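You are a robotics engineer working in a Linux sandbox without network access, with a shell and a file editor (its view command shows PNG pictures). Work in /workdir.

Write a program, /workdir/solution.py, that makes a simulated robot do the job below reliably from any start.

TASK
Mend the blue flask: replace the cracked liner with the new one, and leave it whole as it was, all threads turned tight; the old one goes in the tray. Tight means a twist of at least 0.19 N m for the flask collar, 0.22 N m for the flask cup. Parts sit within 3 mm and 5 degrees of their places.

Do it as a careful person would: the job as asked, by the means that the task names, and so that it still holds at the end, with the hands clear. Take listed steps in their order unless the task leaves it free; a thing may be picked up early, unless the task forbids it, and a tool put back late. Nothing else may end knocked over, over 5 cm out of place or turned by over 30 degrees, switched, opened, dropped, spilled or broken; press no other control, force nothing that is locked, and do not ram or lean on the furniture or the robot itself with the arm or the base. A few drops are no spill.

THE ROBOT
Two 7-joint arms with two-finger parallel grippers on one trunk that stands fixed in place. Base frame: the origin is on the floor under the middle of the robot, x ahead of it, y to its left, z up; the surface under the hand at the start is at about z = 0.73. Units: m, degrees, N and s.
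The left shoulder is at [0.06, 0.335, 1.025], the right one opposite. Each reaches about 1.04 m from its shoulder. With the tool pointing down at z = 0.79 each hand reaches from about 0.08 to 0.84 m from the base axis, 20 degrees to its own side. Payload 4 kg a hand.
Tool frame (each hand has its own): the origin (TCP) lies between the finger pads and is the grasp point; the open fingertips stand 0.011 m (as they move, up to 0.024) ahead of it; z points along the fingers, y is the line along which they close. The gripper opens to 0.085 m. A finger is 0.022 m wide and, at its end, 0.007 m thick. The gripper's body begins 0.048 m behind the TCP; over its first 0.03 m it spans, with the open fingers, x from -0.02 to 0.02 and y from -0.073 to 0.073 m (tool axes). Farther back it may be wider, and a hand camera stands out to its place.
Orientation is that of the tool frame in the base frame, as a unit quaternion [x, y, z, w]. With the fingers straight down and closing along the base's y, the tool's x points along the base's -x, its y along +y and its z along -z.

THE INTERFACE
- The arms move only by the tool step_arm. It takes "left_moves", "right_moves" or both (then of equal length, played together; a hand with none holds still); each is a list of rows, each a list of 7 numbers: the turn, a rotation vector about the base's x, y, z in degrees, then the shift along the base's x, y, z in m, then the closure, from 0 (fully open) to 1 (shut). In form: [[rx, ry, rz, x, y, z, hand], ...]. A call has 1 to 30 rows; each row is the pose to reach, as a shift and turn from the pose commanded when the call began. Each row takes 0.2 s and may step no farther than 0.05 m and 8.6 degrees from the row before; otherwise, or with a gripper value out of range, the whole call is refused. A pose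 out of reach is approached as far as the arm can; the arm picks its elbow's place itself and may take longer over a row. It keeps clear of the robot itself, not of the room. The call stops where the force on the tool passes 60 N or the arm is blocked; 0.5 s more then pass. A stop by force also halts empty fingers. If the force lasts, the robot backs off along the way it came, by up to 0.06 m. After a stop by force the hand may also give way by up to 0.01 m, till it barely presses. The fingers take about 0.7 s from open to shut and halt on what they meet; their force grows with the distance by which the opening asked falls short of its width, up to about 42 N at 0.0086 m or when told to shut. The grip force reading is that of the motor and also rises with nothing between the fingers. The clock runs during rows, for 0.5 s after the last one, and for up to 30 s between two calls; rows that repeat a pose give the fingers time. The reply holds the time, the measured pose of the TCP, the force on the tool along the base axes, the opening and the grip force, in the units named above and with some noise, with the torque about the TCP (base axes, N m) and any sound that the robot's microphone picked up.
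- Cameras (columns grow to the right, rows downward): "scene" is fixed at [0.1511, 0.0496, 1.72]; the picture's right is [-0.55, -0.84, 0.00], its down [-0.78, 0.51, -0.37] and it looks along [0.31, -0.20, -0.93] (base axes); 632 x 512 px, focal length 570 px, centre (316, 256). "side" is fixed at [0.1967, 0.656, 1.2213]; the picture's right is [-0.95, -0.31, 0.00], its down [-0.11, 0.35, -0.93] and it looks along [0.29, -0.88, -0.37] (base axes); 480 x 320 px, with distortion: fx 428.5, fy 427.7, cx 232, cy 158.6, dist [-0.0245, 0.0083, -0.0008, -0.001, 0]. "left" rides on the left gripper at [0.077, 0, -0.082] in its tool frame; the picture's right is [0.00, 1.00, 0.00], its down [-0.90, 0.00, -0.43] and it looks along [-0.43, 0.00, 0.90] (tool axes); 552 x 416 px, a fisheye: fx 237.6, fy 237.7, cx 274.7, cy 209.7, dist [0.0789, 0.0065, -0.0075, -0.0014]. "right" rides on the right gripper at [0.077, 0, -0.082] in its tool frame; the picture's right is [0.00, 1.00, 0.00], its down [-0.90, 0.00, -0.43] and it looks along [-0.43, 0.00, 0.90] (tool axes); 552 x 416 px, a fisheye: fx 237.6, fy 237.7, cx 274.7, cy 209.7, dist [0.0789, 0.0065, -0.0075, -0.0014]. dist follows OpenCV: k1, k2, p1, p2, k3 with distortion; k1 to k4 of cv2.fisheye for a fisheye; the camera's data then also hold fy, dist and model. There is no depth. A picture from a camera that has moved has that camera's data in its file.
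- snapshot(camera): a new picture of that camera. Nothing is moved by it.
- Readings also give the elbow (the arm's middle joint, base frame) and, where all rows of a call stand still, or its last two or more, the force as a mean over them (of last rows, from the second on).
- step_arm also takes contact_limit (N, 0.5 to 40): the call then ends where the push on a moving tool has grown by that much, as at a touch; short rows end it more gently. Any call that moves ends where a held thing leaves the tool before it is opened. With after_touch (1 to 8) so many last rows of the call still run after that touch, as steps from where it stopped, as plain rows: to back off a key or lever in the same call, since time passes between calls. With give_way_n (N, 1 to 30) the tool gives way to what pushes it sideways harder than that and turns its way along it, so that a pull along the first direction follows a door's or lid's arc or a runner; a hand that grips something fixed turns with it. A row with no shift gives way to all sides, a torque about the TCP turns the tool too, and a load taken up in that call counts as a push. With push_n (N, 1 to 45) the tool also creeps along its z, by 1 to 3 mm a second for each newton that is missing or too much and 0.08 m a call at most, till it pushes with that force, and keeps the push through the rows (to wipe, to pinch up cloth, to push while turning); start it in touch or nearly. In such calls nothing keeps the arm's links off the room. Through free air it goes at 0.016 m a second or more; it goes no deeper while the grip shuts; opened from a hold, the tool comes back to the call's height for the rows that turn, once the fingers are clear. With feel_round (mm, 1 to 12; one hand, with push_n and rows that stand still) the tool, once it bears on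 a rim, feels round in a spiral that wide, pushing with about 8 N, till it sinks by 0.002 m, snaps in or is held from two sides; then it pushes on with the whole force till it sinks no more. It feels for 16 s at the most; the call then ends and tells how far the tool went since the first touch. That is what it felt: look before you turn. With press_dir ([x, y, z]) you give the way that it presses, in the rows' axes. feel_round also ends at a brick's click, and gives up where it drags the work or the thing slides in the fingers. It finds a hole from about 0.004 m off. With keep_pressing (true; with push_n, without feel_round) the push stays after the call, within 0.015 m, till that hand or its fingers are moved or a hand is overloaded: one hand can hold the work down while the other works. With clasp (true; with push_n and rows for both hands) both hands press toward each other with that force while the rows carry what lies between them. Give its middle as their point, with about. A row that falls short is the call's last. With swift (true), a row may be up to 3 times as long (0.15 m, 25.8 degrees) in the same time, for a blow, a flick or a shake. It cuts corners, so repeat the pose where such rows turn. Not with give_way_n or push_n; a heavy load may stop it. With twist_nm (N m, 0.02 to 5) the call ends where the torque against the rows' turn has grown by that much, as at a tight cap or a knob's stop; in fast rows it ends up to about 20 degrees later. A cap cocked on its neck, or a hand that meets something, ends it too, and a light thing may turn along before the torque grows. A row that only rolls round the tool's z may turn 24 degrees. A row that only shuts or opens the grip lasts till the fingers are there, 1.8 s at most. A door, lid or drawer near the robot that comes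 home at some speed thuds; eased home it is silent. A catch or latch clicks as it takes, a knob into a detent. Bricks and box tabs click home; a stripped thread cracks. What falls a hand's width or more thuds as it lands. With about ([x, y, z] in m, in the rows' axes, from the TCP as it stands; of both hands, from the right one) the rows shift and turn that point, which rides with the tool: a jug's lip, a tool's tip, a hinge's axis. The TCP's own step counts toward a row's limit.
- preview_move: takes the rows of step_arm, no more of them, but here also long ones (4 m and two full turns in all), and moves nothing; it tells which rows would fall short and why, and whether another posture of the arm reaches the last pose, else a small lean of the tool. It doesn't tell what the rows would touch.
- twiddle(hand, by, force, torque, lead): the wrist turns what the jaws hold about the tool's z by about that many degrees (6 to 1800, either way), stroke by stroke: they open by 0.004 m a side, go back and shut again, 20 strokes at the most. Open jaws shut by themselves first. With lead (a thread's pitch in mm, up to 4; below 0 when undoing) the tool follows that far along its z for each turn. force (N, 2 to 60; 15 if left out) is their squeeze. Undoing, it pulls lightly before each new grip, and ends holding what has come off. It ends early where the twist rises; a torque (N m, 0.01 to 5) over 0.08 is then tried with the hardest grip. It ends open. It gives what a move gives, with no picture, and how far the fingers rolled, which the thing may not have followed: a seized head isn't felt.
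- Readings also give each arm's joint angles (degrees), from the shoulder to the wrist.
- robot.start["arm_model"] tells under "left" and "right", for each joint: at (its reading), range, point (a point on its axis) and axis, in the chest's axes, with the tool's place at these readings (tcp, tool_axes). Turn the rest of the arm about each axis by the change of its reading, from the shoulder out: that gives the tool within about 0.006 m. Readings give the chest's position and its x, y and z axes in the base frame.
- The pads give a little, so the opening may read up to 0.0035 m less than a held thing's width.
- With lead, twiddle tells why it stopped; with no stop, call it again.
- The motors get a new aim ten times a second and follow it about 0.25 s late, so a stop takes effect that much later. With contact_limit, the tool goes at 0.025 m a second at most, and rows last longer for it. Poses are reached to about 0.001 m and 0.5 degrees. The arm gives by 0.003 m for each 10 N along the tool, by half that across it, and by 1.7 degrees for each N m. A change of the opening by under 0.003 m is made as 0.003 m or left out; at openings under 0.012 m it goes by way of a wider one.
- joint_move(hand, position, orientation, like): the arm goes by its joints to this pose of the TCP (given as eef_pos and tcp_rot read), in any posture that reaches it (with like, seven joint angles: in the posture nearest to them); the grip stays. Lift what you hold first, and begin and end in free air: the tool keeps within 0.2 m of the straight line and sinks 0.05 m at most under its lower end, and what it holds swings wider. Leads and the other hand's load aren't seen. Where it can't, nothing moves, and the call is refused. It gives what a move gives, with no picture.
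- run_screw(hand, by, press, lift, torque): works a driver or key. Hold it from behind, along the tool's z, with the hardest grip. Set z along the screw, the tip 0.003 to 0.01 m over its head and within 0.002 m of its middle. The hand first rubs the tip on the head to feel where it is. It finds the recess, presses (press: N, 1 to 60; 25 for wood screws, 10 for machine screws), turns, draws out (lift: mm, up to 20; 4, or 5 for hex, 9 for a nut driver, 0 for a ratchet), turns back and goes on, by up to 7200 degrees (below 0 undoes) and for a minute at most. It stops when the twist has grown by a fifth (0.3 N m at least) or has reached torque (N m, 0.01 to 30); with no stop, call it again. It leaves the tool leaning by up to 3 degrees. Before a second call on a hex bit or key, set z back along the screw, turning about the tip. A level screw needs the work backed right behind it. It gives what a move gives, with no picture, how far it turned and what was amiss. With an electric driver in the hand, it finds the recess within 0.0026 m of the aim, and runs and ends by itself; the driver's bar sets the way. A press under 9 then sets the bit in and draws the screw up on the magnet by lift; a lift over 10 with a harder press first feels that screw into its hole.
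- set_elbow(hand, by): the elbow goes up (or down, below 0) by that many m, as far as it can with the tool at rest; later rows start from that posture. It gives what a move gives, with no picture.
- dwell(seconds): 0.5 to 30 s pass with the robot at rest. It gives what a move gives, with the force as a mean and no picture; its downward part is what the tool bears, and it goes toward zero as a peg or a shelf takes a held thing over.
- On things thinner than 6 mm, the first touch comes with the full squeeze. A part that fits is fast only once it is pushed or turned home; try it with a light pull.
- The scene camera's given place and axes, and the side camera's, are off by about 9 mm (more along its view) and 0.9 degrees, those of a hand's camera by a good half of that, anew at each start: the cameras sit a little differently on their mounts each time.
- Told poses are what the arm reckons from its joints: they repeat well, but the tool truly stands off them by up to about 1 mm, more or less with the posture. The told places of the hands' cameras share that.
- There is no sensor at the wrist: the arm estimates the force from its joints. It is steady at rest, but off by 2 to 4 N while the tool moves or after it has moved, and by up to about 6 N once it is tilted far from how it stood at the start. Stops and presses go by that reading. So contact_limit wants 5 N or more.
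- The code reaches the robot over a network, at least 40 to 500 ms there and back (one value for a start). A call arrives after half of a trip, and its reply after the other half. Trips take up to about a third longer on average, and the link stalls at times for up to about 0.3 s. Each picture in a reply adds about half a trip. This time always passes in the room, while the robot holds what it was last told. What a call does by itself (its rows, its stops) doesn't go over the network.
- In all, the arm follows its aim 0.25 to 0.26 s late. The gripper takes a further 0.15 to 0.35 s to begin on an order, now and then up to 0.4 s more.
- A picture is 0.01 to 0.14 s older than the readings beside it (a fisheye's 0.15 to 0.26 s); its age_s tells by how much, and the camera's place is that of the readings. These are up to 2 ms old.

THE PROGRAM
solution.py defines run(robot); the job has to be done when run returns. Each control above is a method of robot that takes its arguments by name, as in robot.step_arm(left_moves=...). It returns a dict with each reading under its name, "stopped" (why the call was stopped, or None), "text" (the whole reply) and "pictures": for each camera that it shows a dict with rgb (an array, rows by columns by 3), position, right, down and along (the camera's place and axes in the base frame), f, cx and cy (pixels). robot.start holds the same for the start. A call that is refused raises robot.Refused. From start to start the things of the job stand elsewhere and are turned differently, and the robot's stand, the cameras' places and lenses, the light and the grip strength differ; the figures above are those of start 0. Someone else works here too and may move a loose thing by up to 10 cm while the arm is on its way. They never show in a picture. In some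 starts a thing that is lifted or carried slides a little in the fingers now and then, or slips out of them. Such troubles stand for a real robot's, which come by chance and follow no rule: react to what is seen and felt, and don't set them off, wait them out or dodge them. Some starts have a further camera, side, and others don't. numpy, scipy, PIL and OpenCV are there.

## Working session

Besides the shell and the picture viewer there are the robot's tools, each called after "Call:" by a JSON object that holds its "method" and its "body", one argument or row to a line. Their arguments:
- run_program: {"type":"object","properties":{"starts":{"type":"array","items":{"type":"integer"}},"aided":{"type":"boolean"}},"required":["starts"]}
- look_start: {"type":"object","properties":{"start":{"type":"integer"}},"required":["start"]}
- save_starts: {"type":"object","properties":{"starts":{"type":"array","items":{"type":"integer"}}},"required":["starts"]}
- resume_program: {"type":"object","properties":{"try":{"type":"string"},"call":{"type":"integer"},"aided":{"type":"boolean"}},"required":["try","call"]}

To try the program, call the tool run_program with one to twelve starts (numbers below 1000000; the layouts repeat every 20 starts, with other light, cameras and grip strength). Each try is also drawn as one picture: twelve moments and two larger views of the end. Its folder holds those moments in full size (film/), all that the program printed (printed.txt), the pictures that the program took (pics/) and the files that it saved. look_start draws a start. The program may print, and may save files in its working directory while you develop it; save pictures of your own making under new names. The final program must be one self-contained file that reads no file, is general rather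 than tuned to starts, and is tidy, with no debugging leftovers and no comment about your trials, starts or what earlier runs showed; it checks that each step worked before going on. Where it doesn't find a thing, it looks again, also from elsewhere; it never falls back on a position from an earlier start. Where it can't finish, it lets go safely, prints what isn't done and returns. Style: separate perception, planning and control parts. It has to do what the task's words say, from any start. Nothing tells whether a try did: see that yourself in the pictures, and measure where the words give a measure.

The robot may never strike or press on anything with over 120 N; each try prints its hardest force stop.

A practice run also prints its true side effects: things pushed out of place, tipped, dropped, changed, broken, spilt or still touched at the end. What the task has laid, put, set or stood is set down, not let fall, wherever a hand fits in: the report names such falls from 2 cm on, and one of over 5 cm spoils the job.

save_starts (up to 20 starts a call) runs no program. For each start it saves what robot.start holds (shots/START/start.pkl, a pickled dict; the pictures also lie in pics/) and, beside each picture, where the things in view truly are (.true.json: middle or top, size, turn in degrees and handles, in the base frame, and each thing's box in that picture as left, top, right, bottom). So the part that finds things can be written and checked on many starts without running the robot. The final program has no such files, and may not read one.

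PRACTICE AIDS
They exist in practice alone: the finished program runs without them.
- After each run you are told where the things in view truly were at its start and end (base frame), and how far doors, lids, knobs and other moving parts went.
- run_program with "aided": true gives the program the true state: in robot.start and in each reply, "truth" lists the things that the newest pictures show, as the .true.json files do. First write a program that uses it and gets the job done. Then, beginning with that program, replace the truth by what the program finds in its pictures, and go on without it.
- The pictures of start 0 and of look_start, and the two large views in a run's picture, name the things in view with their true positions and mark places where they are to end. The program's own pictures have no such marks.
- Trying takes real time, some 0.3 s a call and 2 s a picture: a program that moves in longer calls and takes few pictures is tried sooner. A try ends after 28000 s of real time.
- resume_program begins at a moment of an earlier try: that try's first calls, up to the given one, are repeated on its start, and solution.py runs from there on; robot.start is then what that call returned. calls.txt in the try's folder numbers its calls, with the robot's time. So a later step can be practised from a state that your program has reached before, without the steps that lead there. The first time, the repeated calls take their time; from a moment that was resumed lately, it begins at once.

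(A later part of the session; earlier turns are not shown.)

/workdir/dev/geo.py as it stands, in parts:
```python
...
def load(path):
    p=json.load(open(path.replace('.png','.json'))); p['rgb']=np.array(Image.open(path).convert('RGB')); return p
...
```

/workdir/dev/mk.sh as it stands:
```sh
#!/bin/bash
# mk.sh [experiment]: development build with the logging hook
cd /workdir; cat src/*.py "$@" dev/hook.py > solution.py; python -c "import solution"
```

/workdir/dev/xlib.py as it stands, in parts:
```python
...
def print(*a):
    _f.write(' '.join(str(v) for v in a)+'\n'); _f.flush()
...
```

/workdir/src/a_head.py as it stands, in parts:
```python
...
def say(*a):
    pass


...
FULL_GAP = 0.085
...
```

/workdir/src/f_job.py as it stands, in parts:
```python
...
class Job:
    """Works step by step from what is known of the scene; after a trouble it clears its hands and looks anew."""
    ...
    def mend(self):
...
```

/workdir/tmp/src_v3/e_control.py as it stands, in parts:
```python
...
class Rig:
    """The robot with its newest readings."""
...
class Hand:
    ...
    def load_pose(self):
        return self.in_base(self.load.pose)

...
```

```bash
cd /workdir; python dev/show.py 026_start229 | grep -E "down|scene|hold|cal " | cut -c1-200; python dev/show.py 026_start229 150 175 c | cut -c1-120 | tail -22; python - <<'EOF'
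import json
for l in open('/workdir/runs/026_start229/calls.jsonl'):
    c=json.loads(l)
    if c['call']=='snapshot' and c['n']>160:
        print([t for t in c['reply']['truth'] if 'cup' in t['name'] or 'liner' in t['name']][:2]); break
EOF
```

```text
18 26s cal 0.7301045643750448 [-0.5334  0.8392  0.5802  0.0047 -0.0047 -0.0036] [0.1155 0.5263] [ 0.0395  0.2348  0.3492  0.0029 -0.0022 -0.003 ] [0.0866 0.4746]
18 26s scene ['cracked liner', 'collar', 'stopper', 'cup'] [0.416  0.1051] {'new liner': array([0.5517, 0.1186])}
18 26s hold Hold(azimuth=-75, spot=array([0.416 , 0.1051]), lift=0.0) []
59 126s down cup [ 0.0009  0.     -0.0003]
81 163s down stopper [-0.0002 -0.0006 -0.0002]
119 248s down collar [-0.     -0.0001 -0.0003]
141 285s down cracked liner [0.0012 0.0012 0.0002]
157 310s grip/set_gap/rows r [0.5476, 0.1147, 0.9111] F [-0.2, 0.7, -0.3] gap 0.0324  
158 310s note new liner 0
159 312s bring/go/move r [0.5479, 0.1141, 1.0857] F [0.2, 0.3, -2.3] gap 0.0324  
160 314s bring/go/move r [0.4142, 0.1014, 1.0873] F [0.9, 0.7, -0.6] gap 0.0324  
161 314s slide new liner 0.0 -1.0 0.92
162 314s slide casing 1.5 -1.0 0.96
163 320s lower/feel/move r [0.4144, 0.1021, 1.0079] F [-0.6, -2.4, -3.0] gap 0.0324  
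164 324s lower/feel/move r [0.414, 0.1018, 0.9296] F [0.5, 1.2, -1.7] gap 0.0324  
165 326s lower/feel/move r [0.4141, 0.1021, 0.9193] F [0.4, -0.3, 0.0] gap 0.0324 stopped in row 5 (right hand): the for
165 326s seat new liner 0.0002 [0.     0.0001]
166 327s let_go/set_gap/rows r [0.4141, 0.1021, 0.9193] F [1.2, 0.3, -0.5] gap 0.0576  
167 328s let_go/go/move r [0.4148, 0.1022, 1.0011] F [0.2, -1.4, 0.0] gap 0.0576  
168 332s fly/go/move r [0.4166, 0.1044, 0.9892] F [1.5, 0.0, -0.6] gap 0.0576  
170 337s fly/go/move r [0.4165, 0.1047, 0.9899] F [-0.5, 0.7, -0.3] gap 0.0576  
171 338s fly/go/move r [0.4164, 0.1041, 0.9901] F [0.2, 0.3, -0.4] gap 0.0576  
173 338s slide casing 1.5 -1.0 0.96
173 338s flask ['new liner'] [0.4164 0.1049] [0.4168 0.1049] 0.35 0.38
173 338s tray 0.91 1.09 Tray(xy=array([ 0.516, -0.182]), yaw=np.int64(3))
173 338s find collar [((0.3), [0.5594, -0.0788]), ((0.14), [0.6034, -0.1385])]
173 338s find cracked liner [((0.08), [0.4508, -0.0832]), ((0.07), [0.4505, -0.0968])]
174 340s locate/set_gap/rows r [0.4166, 0.1041, 0.9901] F [0.0, -0.1, -0.4] gap 0.0828  
175 341s fly/go/move r [0.4165, 0.1044, 1.0005] F [0.5, -0.5, 0.4] gap 0.0828  
[{'name': 'new liner', 'centre': [0.418, 0.105, 0.993], 'size': [0.046, 0.046, 0.174], 'yaw': -109.0, 'tilt': 1, 'foot_top_z': [0.906, 1.08]}, {'name': 'flask cup', 'centre': [0.481, -0.02, 0.77], 'size': [0.065, 0.065, 0.08], 'yaw': 75.0, 'tilt': 0, 'foot_top_z': [0.73, 0.81]}]
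```

```bash
cd /workdir; cat > dev/x_fall.py <<'EOF'


# ---- development only: drops at random moments of a carry
import sys as _sys, random as _random
_call = Rig.call
_state = {}
_STOP_AT_TIP = True
_P_DROP = 0.6
class _End(Exception): pass
def _forced(self, name, **k):
    if 'rng' not in _state: _state['rng'] = _random.Random(int(abs(self.robot.start['right_eef_pos'][0]) * 1e5) + 7); _state['n'] = {}
    stack = []; f = _sys._getframe(1)
    while f and f.f_code.co_name != 'run': stack.append(f.f_code.co_name); f = f.f_back
    stack = '/'.join(stack[::-1])
    for h in (self.right, self.left):
        key = h.name + '_moves'
        if name == 'step_arm' and key in k and h.load and '/carry/' in stack and 'clear_hands' not in stack:
            part = h.load.part
            if _state.get('load') is not h.load:
                _state['load'] = h.load
                _state['left'] = _state['rng'].randint(2, 16) if _state['rng'].random() < _P_DROP and _state['n'].get(part.name, 0) < 2 else 999
            rows, n = k[key], _state['left']
            if n < len(rows):
                _state['left'] = 999; _state['n'][part.name] = _state['n'].get(part.name, 0) + 1
                opened = max(0.0, 1 - (part.width + 0.010) / FULL_GAP)
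                rows = rows[:n] + [r[:6] + [opened] for r in (rows[n:] + [rows[-1]] * 4)[:4]]
                z0 = h.load_pose.foot[2]; p0 = h.position
                reply = _call(self, name, **{key: rows})
                foot = z0 + rows[min(n + 1, len(rows) - 1)][5] - 0.73
                _call(self, 'dwell', seconds=1.5)
                _call(self, 'step_arm', **{key: [[0, 0, 0, 0, 0, 0, 1.0]]})
                truth = [t for t in _call(self, 'snapshot', camera='scene')['truth'] + _call(self, 'snapshot', camera=h.name)['truth'] if part.name in t['name']]
                t = truth[0] if truth else {}
                msg = f"DROP {stack.split('/')[1]} {part.name} h {foot:.2f} {'side' if abs(rows[-1][3]) + abs(rows[-1][4]) > 0.01 else 'up'} -> {t.get('centre')} tilt {t.get('tilt')}"
                say(msg); print(msg)
                if _STOP_AT_TIP and t.get('tilt', 0) > 20: raise _End()
                return reply
            _state['left'] = n - len(rows)
    return _call(self, name, **k)
Rig.call = _forced
def run(robot):
    with suppress(_End): Job(robot).mend()
EOF
dev/mk.sh dev/x_fall.py
```

```text
(no output)
```

Call:
{"method": "run_program", "body": {
  "starts": [232,233,234,235,236,237,238,239],
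  "aided": true
}}

```text
start 232: the program ran to its end; ended at 616 s after 309 calls; force stops 0; side effects: none; picture: runs/027_start232/film.png
truly, at the start (base frame, m): flask casing middle [0.381, 0.167, 0.805], turned -21.0 degrees; new liner middle [0.357, -0.024, 0.817], turned -121.0 degrees; flask cup middle [0.381, 0.167, 0.896], turned -21.0 degrees; tray top [0.415, -0.19, 0.734], turned -90.0 degrees; lemon box middle [0.465, 0.405, 0.739], turned -4.0 degrees; lime box middle [0.485, 0.485, 0.739], turned 3.0 degrees; teal mailer right inner wall middle [0.345, 0.508, 0.731], turned to -0.0 degrees (shut 90.0, open 0.0); teal mailer right back ear middle [0.417, 0.569, 0.731], turned to 0.0 degrees (shut 90.0, open 0.0); teal mailer right lid wing middle [0.493, 0.577, 0.731], turned to 0.0 degrees (shut 90.0, open 0.0); teal mailer right wall top middle [0.345, 0.535, 0.731], turned to -0.0 degrees (shut 90.0, open 0.0); teal mailer right outer wall middle [0.345, 0.562, 0.731], turned to -0.0 degrees (shut 90.0, open 0.0); teal mailer right front ear middle [0.272, 0.569, 0.731], turned to -0.0 degrees (shut 90.0, open 0.0); teal mailer lid middle [0.492, 0.67, 0.731], turned to -0.0 degrees (shut 90.0, open 0.0); teal mailer back wall middle [0.419, 0.67, 0.731], turned to -0.0 degrees (shut 90.0, open 0.0); teal mailer tuck flap middle [0.561, 0.67, 0.731], turned to -0.0 degrees (shut 90.0, open 0.0)
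truly, at the end (base frame, m): flask casing middle [0.38, 0.166, 0.805], turned -21.0 degrees; new liner middle [0.357, -0.024, 0.817], turned -121.0 degrees; flask stopper middle [0.381, 0.167, 0.912], turned -21.0 degrees; flask collar middle [0.38, 0.166, 0.887], turned -21.0 degrees; flask cup middle [0.449, 0.139, 0.77], turned -137.0 degrees; cracked liner middle [0.38, 0.167, 0.825], turned -20.0 degrees; tray top [0.415, -0.19, 0.734], turned -90.0 degrees; tray middle [0.415, -0.19, 0.745], turned -90.0 degrees; lemon box middle [0.465, 0.405, 0.739], turned -4.0 degrees; lime box middle [0.485, 0.485, 0.739], turned 3.0 degrees; teal mailer right inner wall middle [0.345, 0.508, 0.731], turned to -0.0 degrees (shut 90.0, open 0.0); teal mailer right wall top middle [0.345, 0.535, 0.731], turned to -0.0 degrees (shut 90.0, open 0.0)
truly, parts that move: teal mailer right inner wall turns from 90 (shut) to 0 (open) degrees: -0 at the start, -0 to -0 on the way, -0 at the end; teal mailer right back ear turns from 90 (shut) to 0 (open) degrees: 0 at the start, 0 to 0 on the way, 0 at the end; teal mailer right lid wing turns from 90 (shut) to 0 (open) degrees: 0 at the start, 0 to 0 on the way, 0 at the end; teal mailer right wall top turns from 90 (shut) to 0 (open) degrees: -0 at the start, -0 to -0 on the way, -0 at the end; teal mailer right outer wall turns from 90 (shut) to 0 (open) degrees: -0 at the start, -0 to -0 on the way, -0 at the end; teal mailer right front ear turns from 90 (shut) to 0 (open) degrees: -0 at the start, -0 to -0 on the way, -0 at the end; teal mailer lid turns from 90 (shut) to 0 (open) degrees: -0 at the start, -0 to -0 on the way, -0 at the end; teal mailer back wall turns from 90 (shut) to 0 (open) degrees: -0 at the start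, -0 to -0 on the way, -0 at the end
DROP take_off cup h 0.22 side -> [0.449, 0.139, 0.77] tilt 0
Trouble: the cup has slipped out of the right hand.
Trouble: there is no room to hold the flask.
Trouble: there is no room to hold the flask.
Trouble: there is no room to hold the flask.
Trouble: there is no room to hold the flask.
Trouble: there is no room to hold the flask.
Trouble: there is no room to hold the flask.
Trouble: there is no room to hold the flask.
Trouble: there is no room to hold the flask.
Trouble: there is no room to hold the flask.
Trouble: there is no room to hold the flask.
Trouble: there is no room to hold the flask.
Not done: the new liner is not known to be in place on the flask.
Not done: the collar is not known to be in place on the flask.
Not done: the stopper is not known to be in place on the flask.
Not done: the cup is not known to be in place on the flask.
Not done: the cracked liner is not known to be in the tray.

start 233: the program ran to its end; ended at 945 s after 516 calls; force stops 0; side effects: none; picture: runs/027_start233/film.png
truly, at the start (base frame, m): flask casing middle [0.536, 0.073, 0.805], turned -88.0 degrees; new liner middle [0.437, 0.057, 0.817], turned 158.0 degrees; flask cup middle [0.536, 0.073, 0.896], turned -88.0 degrees; tray top [0.477, -0.08, 0.734], turned 92.0 degrees; lemon box middle [0.515, 0.255, 0.739], turned -4.0 degrees; teal mailer right inner wall middle [0.395, 0.358, 0.731], turned to -0.0 degrees (shut 90.0, open 0.0); tray middle [0.477, -0.08, 0.745], turned 92.0 degrees; lime box middle [0.535, 0.335, 0.739], turned 3.0 degrees
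truly, at the end (base frame, m): flask casing middle [0.534, 0.072, 0.805], turned -89.0 degrees; new liner middle [0.534, 0.072, 0.825], turned 33.0 degrees; flask cup middle [0.534, 0.072, 0.896], turned 151.0 degrees; cracked liner middle [0.478, -0.083, 0.821], turned 20.0 degrees; tray top [0.477, -0.08, 0.734], turned 92.0 degrees; lemon box middle [0.515, 0.255, 0.739], turned -4.0 degrees; lime box middle [0.535, 0.335, 0.739], turned 3.0 degrees; teal mailer right inner wall middle [0.395, 0.358, 0.731], turned to -0.0 degrees (shut 90.0, open 0.0); teal mailer right wall top middle [0.395, 0.385, 0.731], turned to -0.0 degrees (shut 90.0, open 0.0); teal mailer right back ear middle [0.467, 0.419, 0.731], turned to 0.0 degrees (shut 90.0, open 0.0); teal mailer right lid wing middle [0.543, 0.427, 0.731], turned to 0.0 degrees (shut 90.0, open 0.0); teal mailer right outer wall middle [0.395, 0.412, 0.731], turned to -0.0 degrees (shut 90.0, open 0.0); tray middle [0.477, -0.08, 0.745], turned 92.0 degrees; teal mailer right front ear middle [0.323, 0.419, 0.731], turned to -0.0 degrees (shut 90.0, open 0.0); teal mailer back wall middle [0.469, 0.52, 0.731], turned to -0.0 degrees (shut 90.0, open 0.0); teal mailer lid middle [0.542, 0.52, 0.731], turned to -0.0 degrees (shut 90.0, open 0.0)
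truly, parts that move: teal mailer right inner wall turns from 90 (shut) to 0 (open) degrees: -0 at the start, -0 to -0 on the way, -0 at the end; teal mailer right wall top turns from 90 (shut) to 0 (open) degrees: -0 at the start, -0 to -0 on the way, -0 at the end; teal mailer right outer wall turns from 90 (shut) to 0 (open) degrees: -0 at the start, -0 to -0 on the way, -0 at the end; teal mailer right back ear turns from 90 (shut) to 0 (open) degrees: 0 at the start, 0 to 0 on the way, 0 at the end; teal mailer right front ear turns from 90 (shut) to 0 (open) degrees: -0 at the start, -0 to -0 on the way, -0 at the end; teal mailer right lid wing turns from 90 (shut) to 0 (open) degrees: 0 at the start, 0 to 0 on the way, 0 at the end; teal mailer lid turns from 90 (shut) to 0 (open) degrees: -0 at the start, -0 to -0 on the way, -0 at the end; teal mailer back wall turns from 90 (shut) to 0 (open) degrees: -0 at the start, -0 to -0 on the way, -0 at the end
DROP take_off cracked liner h 0.18 up -> [0.498, 0.041, 0.825] tilt 0
Trouble: the cracked liner has slipped out of the right hand.
DROP take_off cracked liner h 0.10 up -> [0.499, 0.041, 0.825] tilt 0
Trouble: the cracked liner has slipped out of the right hand.
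DROP put_on collar h 0.15 up -> [0.408, -0.193, 0.748] tilt 0
Trouble: the collar has slipped out of the right hand.
Done: the flask is mended and the cracked liner is in the tray.

start 234: the program ran to its end; ended at 692 s after 303 calls; force stops 0; side effects: vac casing is still touched; picture: runs/027_start234/film.png
truly, at the start (base frame, m): flask casing middle [0.51, 0.164, 0.805], turned -94.0 degrees; new liner middle [0.527, 0.247, 0.817], turned 124.0 degrees; flask cup middle [0.51, 0.164, 0.896], turned -94.0 degrees; tray top [0.328, 0.045, 0.734], turned 18.0 degrees; tray middle [0.328, 0.045, 0.745], turned 18.0 degrees; lemon box middle [0.465, 0.405, 0.739], turned -4.0 degrees; lime box middle [0.485, 0.485, 0.739], turned 3.0 degrees; teal mailer right inner wall middle [0.345, 0.508, 0.731], turned to -0.0 degrees (shut 90.0, open 0.0); teal mailer right back ear middle [0.417, 0.569, 0.731], turned to 0.0 degrees (shut 90.0, open 0.0); teal mailer right lid wing middle [0.493, 0.577, 0.731], turned to 0.0 degrees (shut 90.0, open 0.0); teal mailer right wall top middle [0.345, 0.535, 0.731], turned to -0.0 degrees (shut 90.0, open 0.0); leaflet middle [0.722, -0.097, 0.863], turned -91.0 degrees; teal mailer right outer wall middle [0.345, 0.562, 0.731], turned to -0.0 degrees (shut 90.0, open 0.0)
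truly, at the end (base frame, m): flask casing middle [0.441, 0.101, 0.805], turned -92.0 degrees; new liner middle [0.54, 0.218, 0.752], turned 166.0 degrees; flask stopper middle [0.421, -0.083, 0.745], turned -73.0 degrees; flask collar middle [0.52, -0.139, 0.748], turned 150.0 degrees; flask cup middle [0.5, -0.04, 0.77], turned 56.0 degrees; cracked liner middle [0.322, 0.045, 0.821], turned 1.0 degrees; tray top [0.327, 0.047, 0.734], turned 19.0 degrees; tray middle [0.327, 0.047, 0.745], turned 19.0 degrees; lemon box middle [0.465, 0.405, 0.739], turned -4.0 degrees; leaflet middle [0.722, -0.097, 0.863], turned -91.0 degrees; lime box middle [0.485, 0.485, 0.739], turned 3.0 degrees; teal mailer right inner wall middle [0.345, 0.508, 0.731], turned to -0.0 degrees (shut 90.0, open 0.0)
truly, parts that move: teal mailer right inner wall turns from 90 (shut) to 0 (open) degrees: -0 at the start, -0 to -0 on the way, -0 at the end; teal mailer right back ear turns from 90 (shut) to 0 (open) degrees: 0 at the start, 0 to 0 on the way, 0 at the end; teal mailer right lid wing turns from 90 (shut) to 0 (open) degrees: 0 at the start, 0 to 0 on the way, 0 at the end; teal mailer right wall top turns from 90 (shut) to 0 (open) degrees: -0 at the start, -0 to -0 on the way, -0 at the end; teal mailer right outer wall turns from 90 (shut) to 0 (open) degrees: -0 at the start, -0 to -0 on the way, -0 at the end; teal mailer right front ear turns from 90 (shut) to 0 (open) degrees: -0 at the start, -0 to -0 on the way, -0 at the end; teal mailer lid turns from 90 (shut) to 0 (open) degrees: -0 at the start, -0 to -0 on the way, -0 at the end; teal mailer back wall turns from 90 (shut) to 0 (open) degrees: -0 at the start, -0 to -0 on the way, -0 at the end
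DROP take_hold new liner h 0.01 side -> [0.567, 0.098, 0.817] tilt 0
Trouble: the new liner has slipped out of the left hand.
DROP take_off stopper h 0.21 side -> [0.421, -0.083, 0.745] tilt 0
Trouble: the stopper has slipped out of the right hand.
DROP take_off collar h 0.21 up -> [0.441, 0.101, 0.893] tilt 0
Trouble: the collar has slipped out of the right hand.
DROP put_on new liner h 0.17 side -> [0.54, 0.218, 0.752] tilt 91

start 235: the program ran to its end; ended at 47 s after 33 calls; force stops 0; side effects: none; picture: runs/027_start235/film.png
truly, at the start (base frame, m): flask casing middle [0.373, -0.029, 0.805], turned -73.0 degrees; new liner middle [0.544, 0.205, 0.817], turned -100.0 degrees; flask cup middle [0.373, -0.029, 0.896], turned -73.0 degrees; tray top [0.415, -0.19, 0.734], turned -90.0 degrees; tray middle [0.415, -0.19, 0.745], turned -90.0 degrees; leaflet middle [0.705, -0.101, 0.863], turned -92.0 degrees; lemon box middle [0.465, 0.405, 0.739], turned -4.0 degrees
truly, at the end (base frame, m): flask casing middle [0.373, -0.029, 0.805], turned -73.0 degrees; new liner middle [0.464, 0.041, 0.752], turned -22.0 degrees; flask cup middle [0.373, -0.029, 0.896], turned -73.0 degrees; tray top [0.415, -0.19, 0.734], turned -90.0 degrees; leaflet middle [0.705, -0.101, 0.863], turned -92.0 degrees; tray middle [0.415, -0.19, 0.745], turned -90.0 degrees; lemon box middle [0.465, 0.405, 0.739], turned -4.0 degrees; lime box middle [0.485, 0.485, 0.739], turned 3.0 degrees
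truly, parts that move: teal mailer right inner wall turns from 90 (shut) to 0 (open) degrees: -0 at the start, -0 to -0 on the way, -0 at the end; teal mailer right wall top turns from 90 (shut) to 0 (open) degrees: -0 at the start, -0 to -0 on the way, -0 at the end; teal mailer right lid wing turns from 90 (shut) to 0 (open) degrees: 0 at the start, 0 to 0 on the way, 0 at the end; teal mailer right back ear turns from 90 (shut) to 0 (open) degrees: 0 at the start, 0 to 0 on the way, 0 at the end; teal mailer right outer wall turns from 90 (shut) to 0 (open) degrees: -0 at the start, -0 to -0 on the way, -0 at the end
DROP take_hold new liner h 0.01 side -> [0.464, 0.041, 0.752] tilt 91

start 236: the program ran to its end; ended at 310 s after 161 calls; force stops 0; side effects: vac casing is still touched; picture: runs/027_start236/film.png
truly, at the start (base frame, m): flask casing middle [0.351, -0.032, 0.805], turned -20.0 degrees; new liner middle [0.466, 0.006, 0.817], turned -112.0 degrees; flask cup middle [0.351, -0.032, 0.896], turned -20.0 degrees; tray top [0.415, -0.24, 0.734], turned -90.0 degrees; tray middle [0.415, -0.24, 0.745], turned -90.0 degrees
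truly, at the end (base frame, m): flask casing middle [0.35, -0.033, 0.805], turned -22.0 degrees; new liner middle [0.502, -0.02, 0.817], turned -112.0 degrees; flask stopper middle [0.44, -0.14, 0.745], turned 109.0 degrees; flask collar middle [0.265, 0.187, 0.748], turned 19.0 degrees; flask cup middle [0.261, 0.1, 0.77], turned -110.0 degrees; cracked liner middle [0.35, -0.033, 0.825], turned -22.0 degrees; tray top [0.415, -0.24, 0.734], turned -90.0 degrees; tray middle [0.415, -0.24, 0.745], turned -90.0 degrees; lemon box middle [0.465, 0.355, 0.739], turned -4.0 degrees; leaflet middle [0.711, 0.015, 0.863], turned -107.0 degrees; teal mailer right inner wall middle [0.345, 0.458, 0.731], turned to -0.0 degrees (shut 90.0, open 0.0); teal mailer right wall top middle [0.345, 0.485, 0.731], turned to -0.0 degrees (shut 90.0, open 0.0); lime box middle [0.485, 0.435, 0.739], turned 3.0 degrees; teal mailer right front ear middle [0.272, 0.519, 0.731], turned to -0.0 degrees (shut 90.0, open 0.0); teal mailer right outer wall middle [0.345, 0.512, 0.731], turned to -0.0 degrees (shut 90.0, open 0.0); teal mailer right back ear middle [0.417, 0.519, 0.731], turned to 0.0 degrees (shut 90.0, open 0.0)
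truly, parts that move: teal mailer right inner wall turns from 90 (shut) to 0 (open) degrees: -0 at the start, -0 to -0 on the way, -0 at the end; teal mailer right lid wing turns from 90 (shut) to 0 (open) degrees: 0 at the start, 0 to 0 on the way, 0 at the end; teal mailer right back ear turns from 90 (shut) to 0 (open) degrees: 0 at the start, 0 to 0 on the way, 0 at the end; teal mailer right wall top turns from 90 (shut) to 0 (open) degrees: -0 at the start, -0 to -0 on the way, -0 at the end; teal mailer right outer wall turns from 90 (shut) to 0 (open) degrees: -0 at the start, -0 to -0 on the way, -0 at the end; teal mailer right front ear turns from 90 (shut) to 0 (open) degrees: -0 at the start, -0 to -0 on the way, -0 at the end
Trouble: the right hand fell short of a pose.
Trouble: the right hand fell short of a pose.
Trouble: the right hand fell short of a pose.
Trouble: the right hand fell short of a pose.
Trouble: the right hand fell short of a pose.
Trouble: the right hand fell short of a pose.
Trouble: the right hand fell short of a pose.
Trouble: the right hand fell short of a pose.
Trouble: the right hand fell short of a pose.
Trouble: the right hand fell short of a pose.
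Trouble: the right hand fell short of a pose.
Trouble: the right hand fell short of a pose.
Not done: the new liner is not known to be in place on the flask.
Not done: the collar is not known to be in place on the flask.
Not done: the stopper is not known to be in place on the flask.
Not done: the cup is not known to be in place on the flask.
Not done: the cracked liner is not known to be in the tray.

start 237: the program ran to its end; ended at 1511 s after 685 calls; force stops 0; side effects: vac collar on the floor; picture: runs/027_start237/film.png
truly, at the start (base frame, m): flask casing middle [0.594, 0.086, 0.805], turned -73.0 degrees; new liner middle [0.478, 0.119, 0.817], turned 102.0 degrees; flask cup middle [0.594, 0.086, 0.896], turned -73.0 degrees; tray top [0.515, -0.19, 0.734], turned -90.0 degrees; tray middle [0.515, -0.19, 0.745], turned -90.0 degrees
truly, at the end (base frame, m): 
truly, parts that move: teal mailer right inner wall turns from 90 (shut) to 0 (open) degrees: -0 at the start, -0 to -0 on the way, -0 at the end; teal mailer right wall top turns from 90 (shut) to 0 (open) degrees: -0 at the start, -0 to -0 on the way, -0 at the end; teal mailer right outer wall turns from 90 (shut) to 0 (open) degrees: -0 at the start, -0 to -0 on the way, -0 at the end; teal mailer right front ear turns from 90 (shut) to 0 (open) degrees: -0 at the start, -0 to -0 on the way, -0 at the end; teal mailer right back ear turns from 90 (shut) to 0 (open) degrees: 0 at the start, 0 to 0 on the way, 0 at the end
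DROP put_on collar h 0.21 side -> None tilt None
Trouble: the collar has slipped out of the right hand.
Trouble: the collar is not found.
Trouble: the collar is not found.
Trouble: the collar is not found.
Trouble: the collar is not found.
Trouble: the collar is not found.
Trouble: the collar is not found.
Trouble: the collar is not found.
Trouble: the collar is not found.
Trouble: the collar is not found.
Trouble: the collar is not found.
Trouble: the collar is not found.
Not done: the collar is not known to be in place on the flask.
Not done: the stopper is not known to be in place on the flask.
Not done: the cup is not known to be in place on the flask.
Not done: the cracked liner is not known to be in the tray.

start 238: the program ran to its end; ended at 369 s after 199 calls; force stops 0; side effects: vac casing is still touched; picture: runs/027_start238/film.png
truly, at the start (base frame, m): flask casing middle [0.593, 0.078, 0.805], turned -109.0 degrees; new liner middle [0.436, 0.014, 0.817], turned 150.0 degrees; flask cup middle [0.593, 0.078, 0.896], turned -109.0 degrees; tray top [0.515, -0.19, 0.734], turned -90.0 degrees; tray middle [0.515, -0.19, 0.745], turned -90.0 degrees; lemon box middle [0.565, 0.405, 0.739], turned -4.0 degrees
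truly, at the end (base frame, m): flask casing middle [0.556, -0.04, 0.805], turned -110.0 degrees; new liner middle [0.555, -0.04, 0.825], turned 136.0 degrees; flask stopper middle [0.382, 0.14, 0.745], turned 36.0 degrees; flask collar middle [0.662, -0.336, 0.748], turned -67.0 degrees; flask cup middle [0.361, -0.1, 0.77], turned 18.0 degrees; cracked liner middle [0.517, -0.192, 0.821], turned -28.0 degrees; tray top [0.515, -0.19, 0.734], turned -90.0 degrees; tray middle [0.515, -0.19, 0.745], turned -90.0 degrees; leaflet middle [0.843, -0.025, 0.863], turned -100.0 degrees
truly, parts that move: teal mailer right inner wall turns from 90 (shut) to 0 (open) degrees: -0 at the start, -0 to -0 on the way, -0 at the end; teal mailer right wall top turns from 90 (shut) to 0 (open) degrees: -0 at the start, -0 to -0 on the way, -0 at the end; teal mailer right back ear turns from 90 (shut) to 0 (open) degrees: 0 at the start, 0 to 0 on the way, 0 at the end; teal mailer right lid wing turns from 90 (shut) to 0 (open) degrees: 0 at the start, 0 to 0 on the way, 0 at the end; teal mailer right front ear turns from 90 (shut) to 0 (open) degrees: -0 at the start, -0 to -0 on the way, -0 at the end
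DROP put_on collar h 0.21 side -> [0.662, -0.336, 0.748] tilt 180

start 239: the program ran to its end; ended at 179 s after 99 calls; force stops 0; side effects: vac casing is still touched; vac cup is still touched; picture: runs/027_start239/film.png
truly, at the start (base frame, m): flask casing middle [0.485, -0.035, 0.805], turned -116.0 degrees; new liner middle [0.466, 0.122, 0.817], turned 170.0 degrees; flask cup middle [0.485, -0.035, 0.896], turned -116.0 degrees; tray top [0.415, -0.19, 0.734], turned -90.0 degrees; tray middle [0.415, -0.19, 0.745], turned -90.0 degrees; leaflet middle [0.673, -0.087, 0.863], turned -92.0 degrees
truly, at the end (base frame, m): flask casing middle [0.485, -0.036, 0.805], turned -116.0 degrees; new liner middle [0.385, 0.084, 0.817], turned 157.0 degrees; flask stopper middle [0.485, -0.036, 0.913], turned -116.0 degrees; flask collar middle [0.485, -0.036, 0.887], turned -116.0 degrees; flask cup middle [0.185, -0.013, 0.761], turned -7.0 degrees; cracked liner middle [0.485, -0.036, 0.825], turned -116.0 degrees; tray top [0.415, -0.192, 0.734], turned -89.0 degrees; leaflet middle [0.673, -0.087, 0.863], turned -92.0 degrees; tray middle [0.415, -0.192, 0.745], turned -89.0 degrees; lemon box middle [0.465, 0.405, 0.739], turned -4.0 degrees
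truly, parts that move: teal mailer right inner wall turns from 90 (shut) to 0 (open) degrees: -0 at the start, -0 to -0 on the way, -0 at the end; teal mailer right wall top turns from 90 (shut) to 0 (open) degrees: -0 at the start, -0 to -0 on the way, -0 at the end
DROP take_hold new liner h 0.02 side -> [0.379, 0.076, 0.818] tilt 7
Trouble: the new liner has slipped out of the left hand.
DROP take_off cup h 0.22 side -> [0.185, -0.013, 0.761] tilt 91
```

```bash
cd /workdir; python dev/show.py 027_start236 118 140 tc | cut -c1-200; python - <<'EOF'
import json
for l in open('/workdir/runs/027_start236/calls.jsonl'):
    c=json.loads(l)
    if c['call'] in('step_arm','set_elbow') and 124<c['n']<140:
        r=c['reply']; print(c['n'],r['right_joint angles'],r['right_elbow'],r['text'][:230].replace('\n',' ') if 'short' in r['text'] or 'reach' in r['text'] else '')
EOF
```

```text
118 233s set_gap/rows/_forced r [0.3499, -0.0339, 0.8984] F [-0.1, 0.3, 0.4] gap 0.0824  
119 237s turn/rows/_forced r [0.3492, -0.0336, 0.8978] F [0.1, -1.0, -0.7] gap 0.0824  
120 238s go/move/_forced r [0.3504, -0.034, 0.8986] F [-0.5, -0.7, -0.6] gap 0.0824  
121 240s set_gap/rows/_forced r [0.3502, -0.0341, 0.8987] F [-0.5, -0.8, 0.0] gap 0.058  
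122 |    T | collar (0.351, -0.034, 0.892) t0 y-113
122 247s turn/rows/_forced r [0.3496, -0.0337, 0.9006] F [-2.3, 0.2, 0.7] gap 0.058  
123 248s set_gap/rows/_forced r [0.3505, -0.034, 0.9005] F [-0.4, -0.8, 0.3] gap 0.0821  
124 252s turn/rows/_forced r [0.3505, -0.0338, 0.9008] F [-0.6, -0.6, -0.5] gap 0.0821  
125 253s go/move/_forced r [0.3497, -0.0336, 0.8995] F [0.4, -0.4, 0.6] gap 0.0821  
126 255s set_gap/rows/_forced r [0.3498, -0.0336, 0.8996] F [0.6, -0.4, 0.7] gap 0.0576  
127 |    T | collar (0.351, -0.033, 0.894) t0 y97
127 261s turn/rows/_forced r [0.3494, -0.0332, 0.902] F [-0.9, 0.3, -0.3] gap 0.0576  
128 261s note collar 0
129 |    T | collar (0.351, -0.033, 0.906) t0 y97
129 263s feel/move/_forced r [0.3496, -0.0336, 0.9137] F [0.9, -0.9, -1.9] gap 0.0576  
129 263s pull collar 0.0117 [ 0.9 -0.9 -1.9]
130 |    T | collar (0.351, -0.033, 0.956) t0 y97
130 265s go/move/_forced r [0.3497, -0.0338, 0.9635] F [0.7, -0.1, -0.2] gap 0.0576  
131 266s carry/raise_elbow/_forced r [0.3498, -0.0337, 0.9636] F [1.4, 0.2, -0.1] gap 0.0576  
132 |    T | collar (0.265, 0.187, 0.956) t0 y19
132 269s go/move/_forced r [0.2648, 0.1874, 0.9631] F [0.6, -0.8, 0.2] gap 0.0576  
132 269s TROUBLE the right hand fell short of a pose
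133 270s go/move/_forced r [0.2652, 0.1871, 0.9629] F [0.5, -0.5, 0.4] gap 0.0576  
134 272s carry/raise_elbow/_forced r [0.265, 0.1869, 0.9636] F [0.1, -1.1, 1.3] gap 0.0576  
135 273s go/move/_forced r [0.2649, 0.1869, 0.9632] F [0.2, -1.1, 1.2] gap 0.0576  
135 273s TROUBLE the right hand fell short of a pose
136 274s go/move/_forced r [0.265, 0.1869, 0.9633] F [0.1, -1.0, 1.2] gap 0.0576  
137 275s go/move/_forced r [0.265, 0.1869, 0.9632] F [0.1, -1.1, 1.2] gap 0.0576  
137 275s TROUBLE the right hand fell short of a pose
138 276s go/move/_forced r [0.265, 0.1869, 0.9632] F [0.2, -1.0, 1.3] gap 0.0576  
139 277s go/move/_forced r [0.2649, 0.1869, 0.9632] F [0.1, -1.0, 1.2] gap 0.0576  
139 277s TROUBLE the right hand fell short of a pose
140 278s go/move/_forced r [0.2653, 0.187, 0.9632] F [0.1, -1.1, 1.2] gap 0.0576  
125 [94.5, 60.4, 97.3, 107.1, -59.7, 87.6, -44.9] [0.044, 0.0391, 1.2271] 
126 [94.5, 60.4, 97.3, 107.1, -59.7, 87.6, -44.9] [0.044, 0.0391, 1.2271] 
127 [80.3, 30.2, 50.7, 106.3, -27.9, 57.0, 133.9] [0.1041, -0.119, 1.3861] 
129 [80.8, 29.0, 51.2, 105.3, -26.6, 58.6, 132.7] [0.1009, -0.125, 1.3899] 
130 [83.3, 25.1, 54.2, 100.5, -22.3, 66.1, 129.0] [0.0891, -0.149, 1.404] 
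131 [72.2, 21.2, 36.7, 100.1, -14.3, 63.5, 120.6] [0.114, -0.184, 1.4159] 
132 [92.2, 42.9, 49.0, 70.2, -31.7, 80.2, 27.9] [0.056, -0.04, 1.3299] time_s: 269.0 left_eef_pos: [0.3507, -0.0309, 0.816] left_tcp_rot: [-0.44, 0.573, -0.421, -0.549] left_wrist_force: [-3.2, -5.7, -0.3] left_ft_torque: [-0.07, -0.04, 0.48] left_finger_gap: 0.0641 left_gripper_force: 35.3 left_join
133 [92.2, 42.9, 49.0, 70.2, -31.6, 80.2, 28.0] [0.056, -0.04, 1.3299] 
134 [82.9, 38.6, 28.5, 69.7, -18.1, 75.9, 18.7] [0.0992, -0.0678, 1.3519] 
135 [83.0, 38.7, 28.6, 69.7, -18.1, 76.0, 18.7] [0.099, -0.067, 1.3509] time_s: 272.7 left_eef_pos: [0.3507, -0.0309, 0.816] left_tcp_rot: [-0.441, 0.572, -0.421, -0.548] left_wrist_force: [-3.1, -5.6, -0.4] left_ft_torque: [-0.08, -0.05, 0.46] left_finger_gap: 0.0641 left_gripper_force: 35.4 left_joi
136 [83.0, 38.7, 28.6, 69.7, -18.1, 76.0, 18.7] [0.099, -0.0677, 1.3509] 
137 [83.0, 38.7, 28.6, 69.7, -18.1, 76.0, 18.7] [0.099, -0.0677, 1.3509] time_s: 274.8 left_eef_pos: [0.3507, -0.0309, 0.816] left_tcp_rot: [-0.441, 0.572, -0.421, -0.548] left_wrist_force: [-3.1, -5.6, -0.4] left_ft_torque: [-0.09, -0.06, 0.46] left_finger_gap: 0.0641 left_gripper_force: 34.9 left_joi
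138 [83.0, 38.7, 28.6, 69.7, -18.1, 76.0, 18.7] [0.099, -0.0677, 1.3509] 
139 [83.0, 38.7, 28.6, 69.7, -18.1, 76.0, 18.7] [0.099, -0.0677, 1.3509] time_s: 276.8 left_eef_pos: [0.3507, -0.0309, 0.816] left_tcp_rot: [-0.44, 0.573, -0.421, -0.549] left_wrist_force: [-3.1, -5.5, -0.3] left_ft_torque: [-0.07, -0.05, 0.47] left_finger_gap: 0.0641 left_gripper_force: 34.8 left_join
```

```bash
cd /workdir; python - <<'EOF'
import json
for l in open('/workdir/runs/027_start236/calls.jsonl'):
    c=json.loads(l)
    if c['call'] in('step_arm','set_elbow') and c['n'] in (132,135):
        r=c['reply']; print(c['n'],c['args']['right_moves'][-1],r['text'][-420:].replace('\n',' '), r['left_elbow'])
EOF
python dev/show.py 027_start236 | grep -E "hold|scene|down" | cut -c1-200; python dev/show.py 027_start232 | grep -E "hold|scene|down" | head -5 | cut -c1-250
```

```text
132 [-0.27734148403042974, -0.07301533275394055, -81.89660855878394, -0.08977612046327127, 0.23376387776074983, -0.00025081398179360725, 1.0] er_force: 35.3 right_joint angles: [92.2, 42.9, 49.0, 70.2, -31.7, 80.2, 27.9] right_elbow: [0.056, -0.04, 1.3299] right hand out of reach, approached as far as the arm can: row 11 (row 11: the arm would meet the other arm; short by 0.014 m and 5.0 degrees) right joints allow a turn about the tool's z of: [30.0, 0.0] chest position: [0.0, 0.0001, 1.0248] chest axes: [[1.0, 0.0, 0.0], [0.0, 1.0, 0.0], [0.0, 0.0, 1.0]] [0.4649, 0.3159, 1.1381]
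135 [0.06595484206422408, -0.19059706398442763, -4.649716058681043, -0.004976120463271283, 0.013163877760749815, -0.00025081398179360725, 1.0] er_force: 35.4 right_joint angles: [83.0, 38.7, 28.6, 69.7, -18.1, 76.0, 18.7] right_elbow: [0.099, -0.067, 1.3509] right hand out of reach, approached as far as the arm can: row 1 (row 1: the arm would meet the other arm; short by 0.014 m and 5.0 degrees) right joints allow a turn about the tool's z of: [130.0, 0.0] chest position: [0.0, 0.0001, 1.0248] chest axes: [[1.0, 0.0, 0.0], [0.0, 1.0, 0.0], [0.0, 0.0, 1.0]] [0.4649, 0.3159, 1.1381]
18 27s scene ['cracked liner', 'collar', 'stopper', 'cup'] [ 0.3489 -0.0329] {'new liner': array([0.4643, 0.0051])}
18 27s hold Hold(azimuth=-105, spot=array([ 0.3489, -0.0329]), lift=0.0) [('new liner', 1, array([ 0.5 , -0.02]))]
31 50s down new liner [ 0.0006 -0.0009  0.    ]
76 151s down cup [ 0.0004 -0.0002 -0.0005]
97 188s down stopper [-0.0007  0.0002  0.    ]
18 36s scene ['cracked liner', 'collar', 'stopper', 'cup'] [0.3806 0.1654] {'new liner': array([ 0.3566, -0.0243])}
18 36s hold Hold(azimuth=-75, spot=array([0.3806, 0.1654]), lift=0.0) []
85 182s scene ['cracked liner', 'collar', 'stopper'] [0.3808 0.1654] {'new liner': array([ 0.3566, -0.0243]), 'cup': array([0.45 , 0.138])}
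85 182s TROUBLE there is no room to hold the flask
107 226s scene ['cracked liner', 'collar', 'stopper'] [0.3808 0.1654] {'new liner': array([ 0.3566, -0.0243]), 'cup': array([0.4494, 0.1377])}
```

View /workdir/runs/027_start236/film.png

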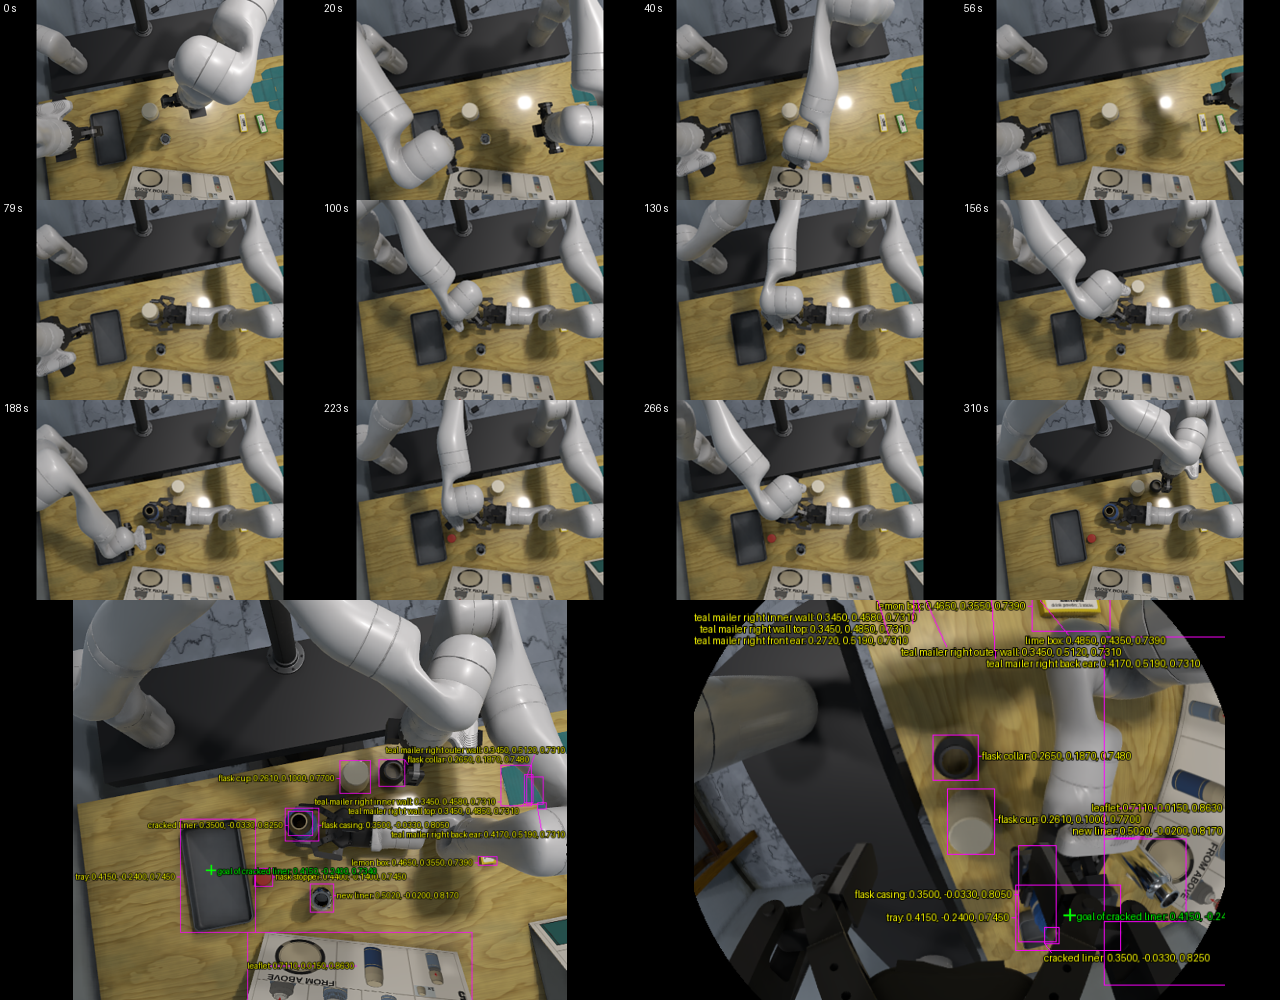

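```bash
cd /workdir; cat dev/t6.py; ls tmp/*.pkl; python - <<'EOF'
import json,glob,numpy as np,re
# all mover events seen so far
for d in sorted(glob.glob('/workdir/runs/0[12]*')):
    try: L=[json.loads(l) for l in open(d+'/calls.jsonl')]
    except: continue
    for c in L:
        if c['call']=='say' and (c['text'].startswith('MOVED') ): print(d[-12:],c['n'],c['text'])
EOF
python dev/jumps.py 02 | grep JUMP | grep locate | cut -c1-130
```

```text
exec(open('/workdir/dev/lib.py').read())
SC=pickle.load(open('/workdir/tmp/scenes.pkl','rb'))
def scene_of(k):
    d,txy,tyaw,f,n=SC[k]; S=Surroundings.__new__(Surroundings); S.__dict__.update(d); S.grid=Grid(0.01)
    return Scene(S,S.table,Tray(txy,tyaw),Pose(at(f,S.table),UP),[OLD_LINER,COLLAR,STOPPER,CUP],{NEW_LINER:Pose(at(n,S.table),UP)})
def px(xy): return (int((0.66-xy[1])*300),int((0.92-xy[0])*300))
def show(sc,plan):
    S=sc.surroundings
    im=np.dstack([np.clip(S.heights,0,1)*500+(S.heights>0)*60,(S.bare_reach>0)*70.,(sc.tray.outside(S.grid.xy)<0)*155.])
    im=np.ascontiguousarray(cv2.resize(im[::-1,::-1],None,fx=3,fy=3,interpolation=cv2.INTER_NEAREST).clip(0,255).astype(np.uint8))
    cv2.circle(im,px(sc.flask.xy),10,(90,90,255),1); n=sc.loose[NEW_LINER].xy; cv2.circle(im,px(n),7,(255,255,255),1)
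    if not plan: return im,'NONE',None
    hold,moves=plan; arm,place=moves[0][1:] if moves else (None,n); txt=f'az {hold.azimuth} lift {hold.lift} arm {arm and arm.side}'
    if arm:
        w,z=plan_route(sc,arm,NEW_LINER,n,place,sc.table+0.015); txt+=f' z {z-sc.table:.3f} lean {plan_grip(sc,arm,NEW_LINER,at(n,sc.table))[2]}'
        for a,b in zip([n]+w,w): cv2.line(im,px(a),px(b),(255,255,255))
    w=sc.held(hold).having(NEW_LINER,place)
    for b in hand_balls(*w.hold_pose(hold.spot,hold.azimuth),0.065): cv2.circle(im,px(b),int(b[3]*300),(160,160,160),1)
    cv2.circle(im,px(hold.spot),10,(90,90,255),-1); cv2.circle(im,px(place),7,(255,255,255),-1)
    for part,col in((CUP,(255,230,150)),(STOPPER,(255,0,0)),(COLLAR,(0,0,0))):
        c,xy=next(spots_for(w,part,hold.spot),(None,None))
        if c is None: txt+=' NOPARK'; continue
        w=replace(w,fitted=w.fitted[:-1]); r=plan_route(w,RIGHT,part,hold.spot,xy,w.table+flask_shape(w.fitted).height+0.025)
        w=w.having(part,xy); cv2.circle(im,px(xy),int(part.radius*300),col,-1); txt+=f' {c:.2f}{"" if r else " NOROUTE"}'
    w=replace(w,fitted=[]); t=next(spots_in_tray(w),None)
    if t is None: txt+=' NOTRAY'
    else:
        cv2.circle(im,px(t),7,(200,140,0),-1); r=plan_route(w,RIGHT,OLD_LINER,hold.spot,t[:2],w.table+0.175); txt+='' if r else ' NOOLDROUTE'; w=w.having(OLD_LINER,t[:2])
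    g=plan_grip(w,RIGHT,NEW_LINER,at(place,w.table)); r=plan_route(w,RIGHT,NEW_LINER,place,hold.spot,w.table+0.175)
    txt+=f' new lean {g and g[2]}{"" if r else " NONEWROUTE"} R {RIGHT.spread(place):.3f}'
    if hold.lift:
        back=plan_return(replace(w,loose={OLD_LINER:w.loose[OLD_LINER]} if t is not None else {},fitted=list(ASSEMBLY)),sc.flask.xy); txt+=f' back {back.lift if back else "NOBACK"}'
    return im,txt.replace('np.float64',''),w
if __name__=='__main__':
    ims=[]; say=lambda *a:None
    for k in range(20):
        sc=scene_of(k); t0=time.time(); plan=plan_work(sc); t=time.time()-t0
        im,txt,w=show(sc,plan)
        if w:
            t0=time.time(); again=plan_work(replace(w,hold=None)); txt+=f' | again {time.time()-t0:.1f}s '+(f'{again[0].azimuth} {again[0].lift} {[m[0].name for m in again[1]]}' if again else 'NONE')
        print(k,'%.1fs'%t,txt); cv2.putText(im,str(k),(180,232),0,0.6,(0,255,255),2); ims.append(im)
    save(tile(ims,5))
tmp/cal.pkl
tmp/inhand.pkl
tmp/locate.pkl
tmp/scenes.pkl
tmp/tf.pkl
017_start122 95 MOVED new liner [0.3613 0.1399] [0.4723 0.0661]
017_start122 98 MOVED new liner [0.4723 0.0661] [0.3596 0.1409]
017_start122 101 MOVED new liner [0.3596 0.1409] [0.4719 0.0662]
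017_start122 104 MOVED new liner [0.4719 0.0662] [0.3597 0.1409]
021_start162 324 MOVED new liner [ 0.5607 -0.0592] [ 0.5447 -0.0672]
026_start226 78 MOVED new liner [ 0.5418 -0.0584] [ 0.5512 -0.0537]
  779 put_on/pick_up/locate JUMP flask collar [0.401 0.079 0.748] -> [0.49  0.111 0.748] tilt 0
  780 put_on/pick_up/locate JUMP flask collar [0.49  0.111 0.748] -> [0.494 0.113 0.748] tilt 0
  206 put_on/pick_up/locate JUMP flask collar [ 0.46  -0.219  0.748] -> [ 0.471 -0.309  0.748] tilt 0
  450 put_on/pick_up/locate JUMP flask collar [ 0.541 -0.18   0.748] -> [ 0.602 -0.168  0.748] tilt 0
  591 put_on/pick_up/locate JUMP flask stopper [ 0.281 -0.02   0.745] -> [ 0.229 -0.053  0.745] tilt 0
  468 put_on/pick_up/locate JUMP flask collar [0.52  0.04  0.748] -> [0.482 0.117 0.748] tilt 0
  229 put_on/pick_up/locate JUMP flask stopper [ 0.341 -0.119  0.745] -> [ 0.294 -0.2    0.745] tilt 0
  263 put_on/pick_up/locate JUMP flask stopper [ 0.561 -0.2    0.745] -> [ 0.59  -0.273  0.745] tilt 0
  252 put_on/pick_up/locate JUMP flask stopper [ 0.321 -0.041  0.745] -> [0.348 0.048 0.745] tilt 0
```

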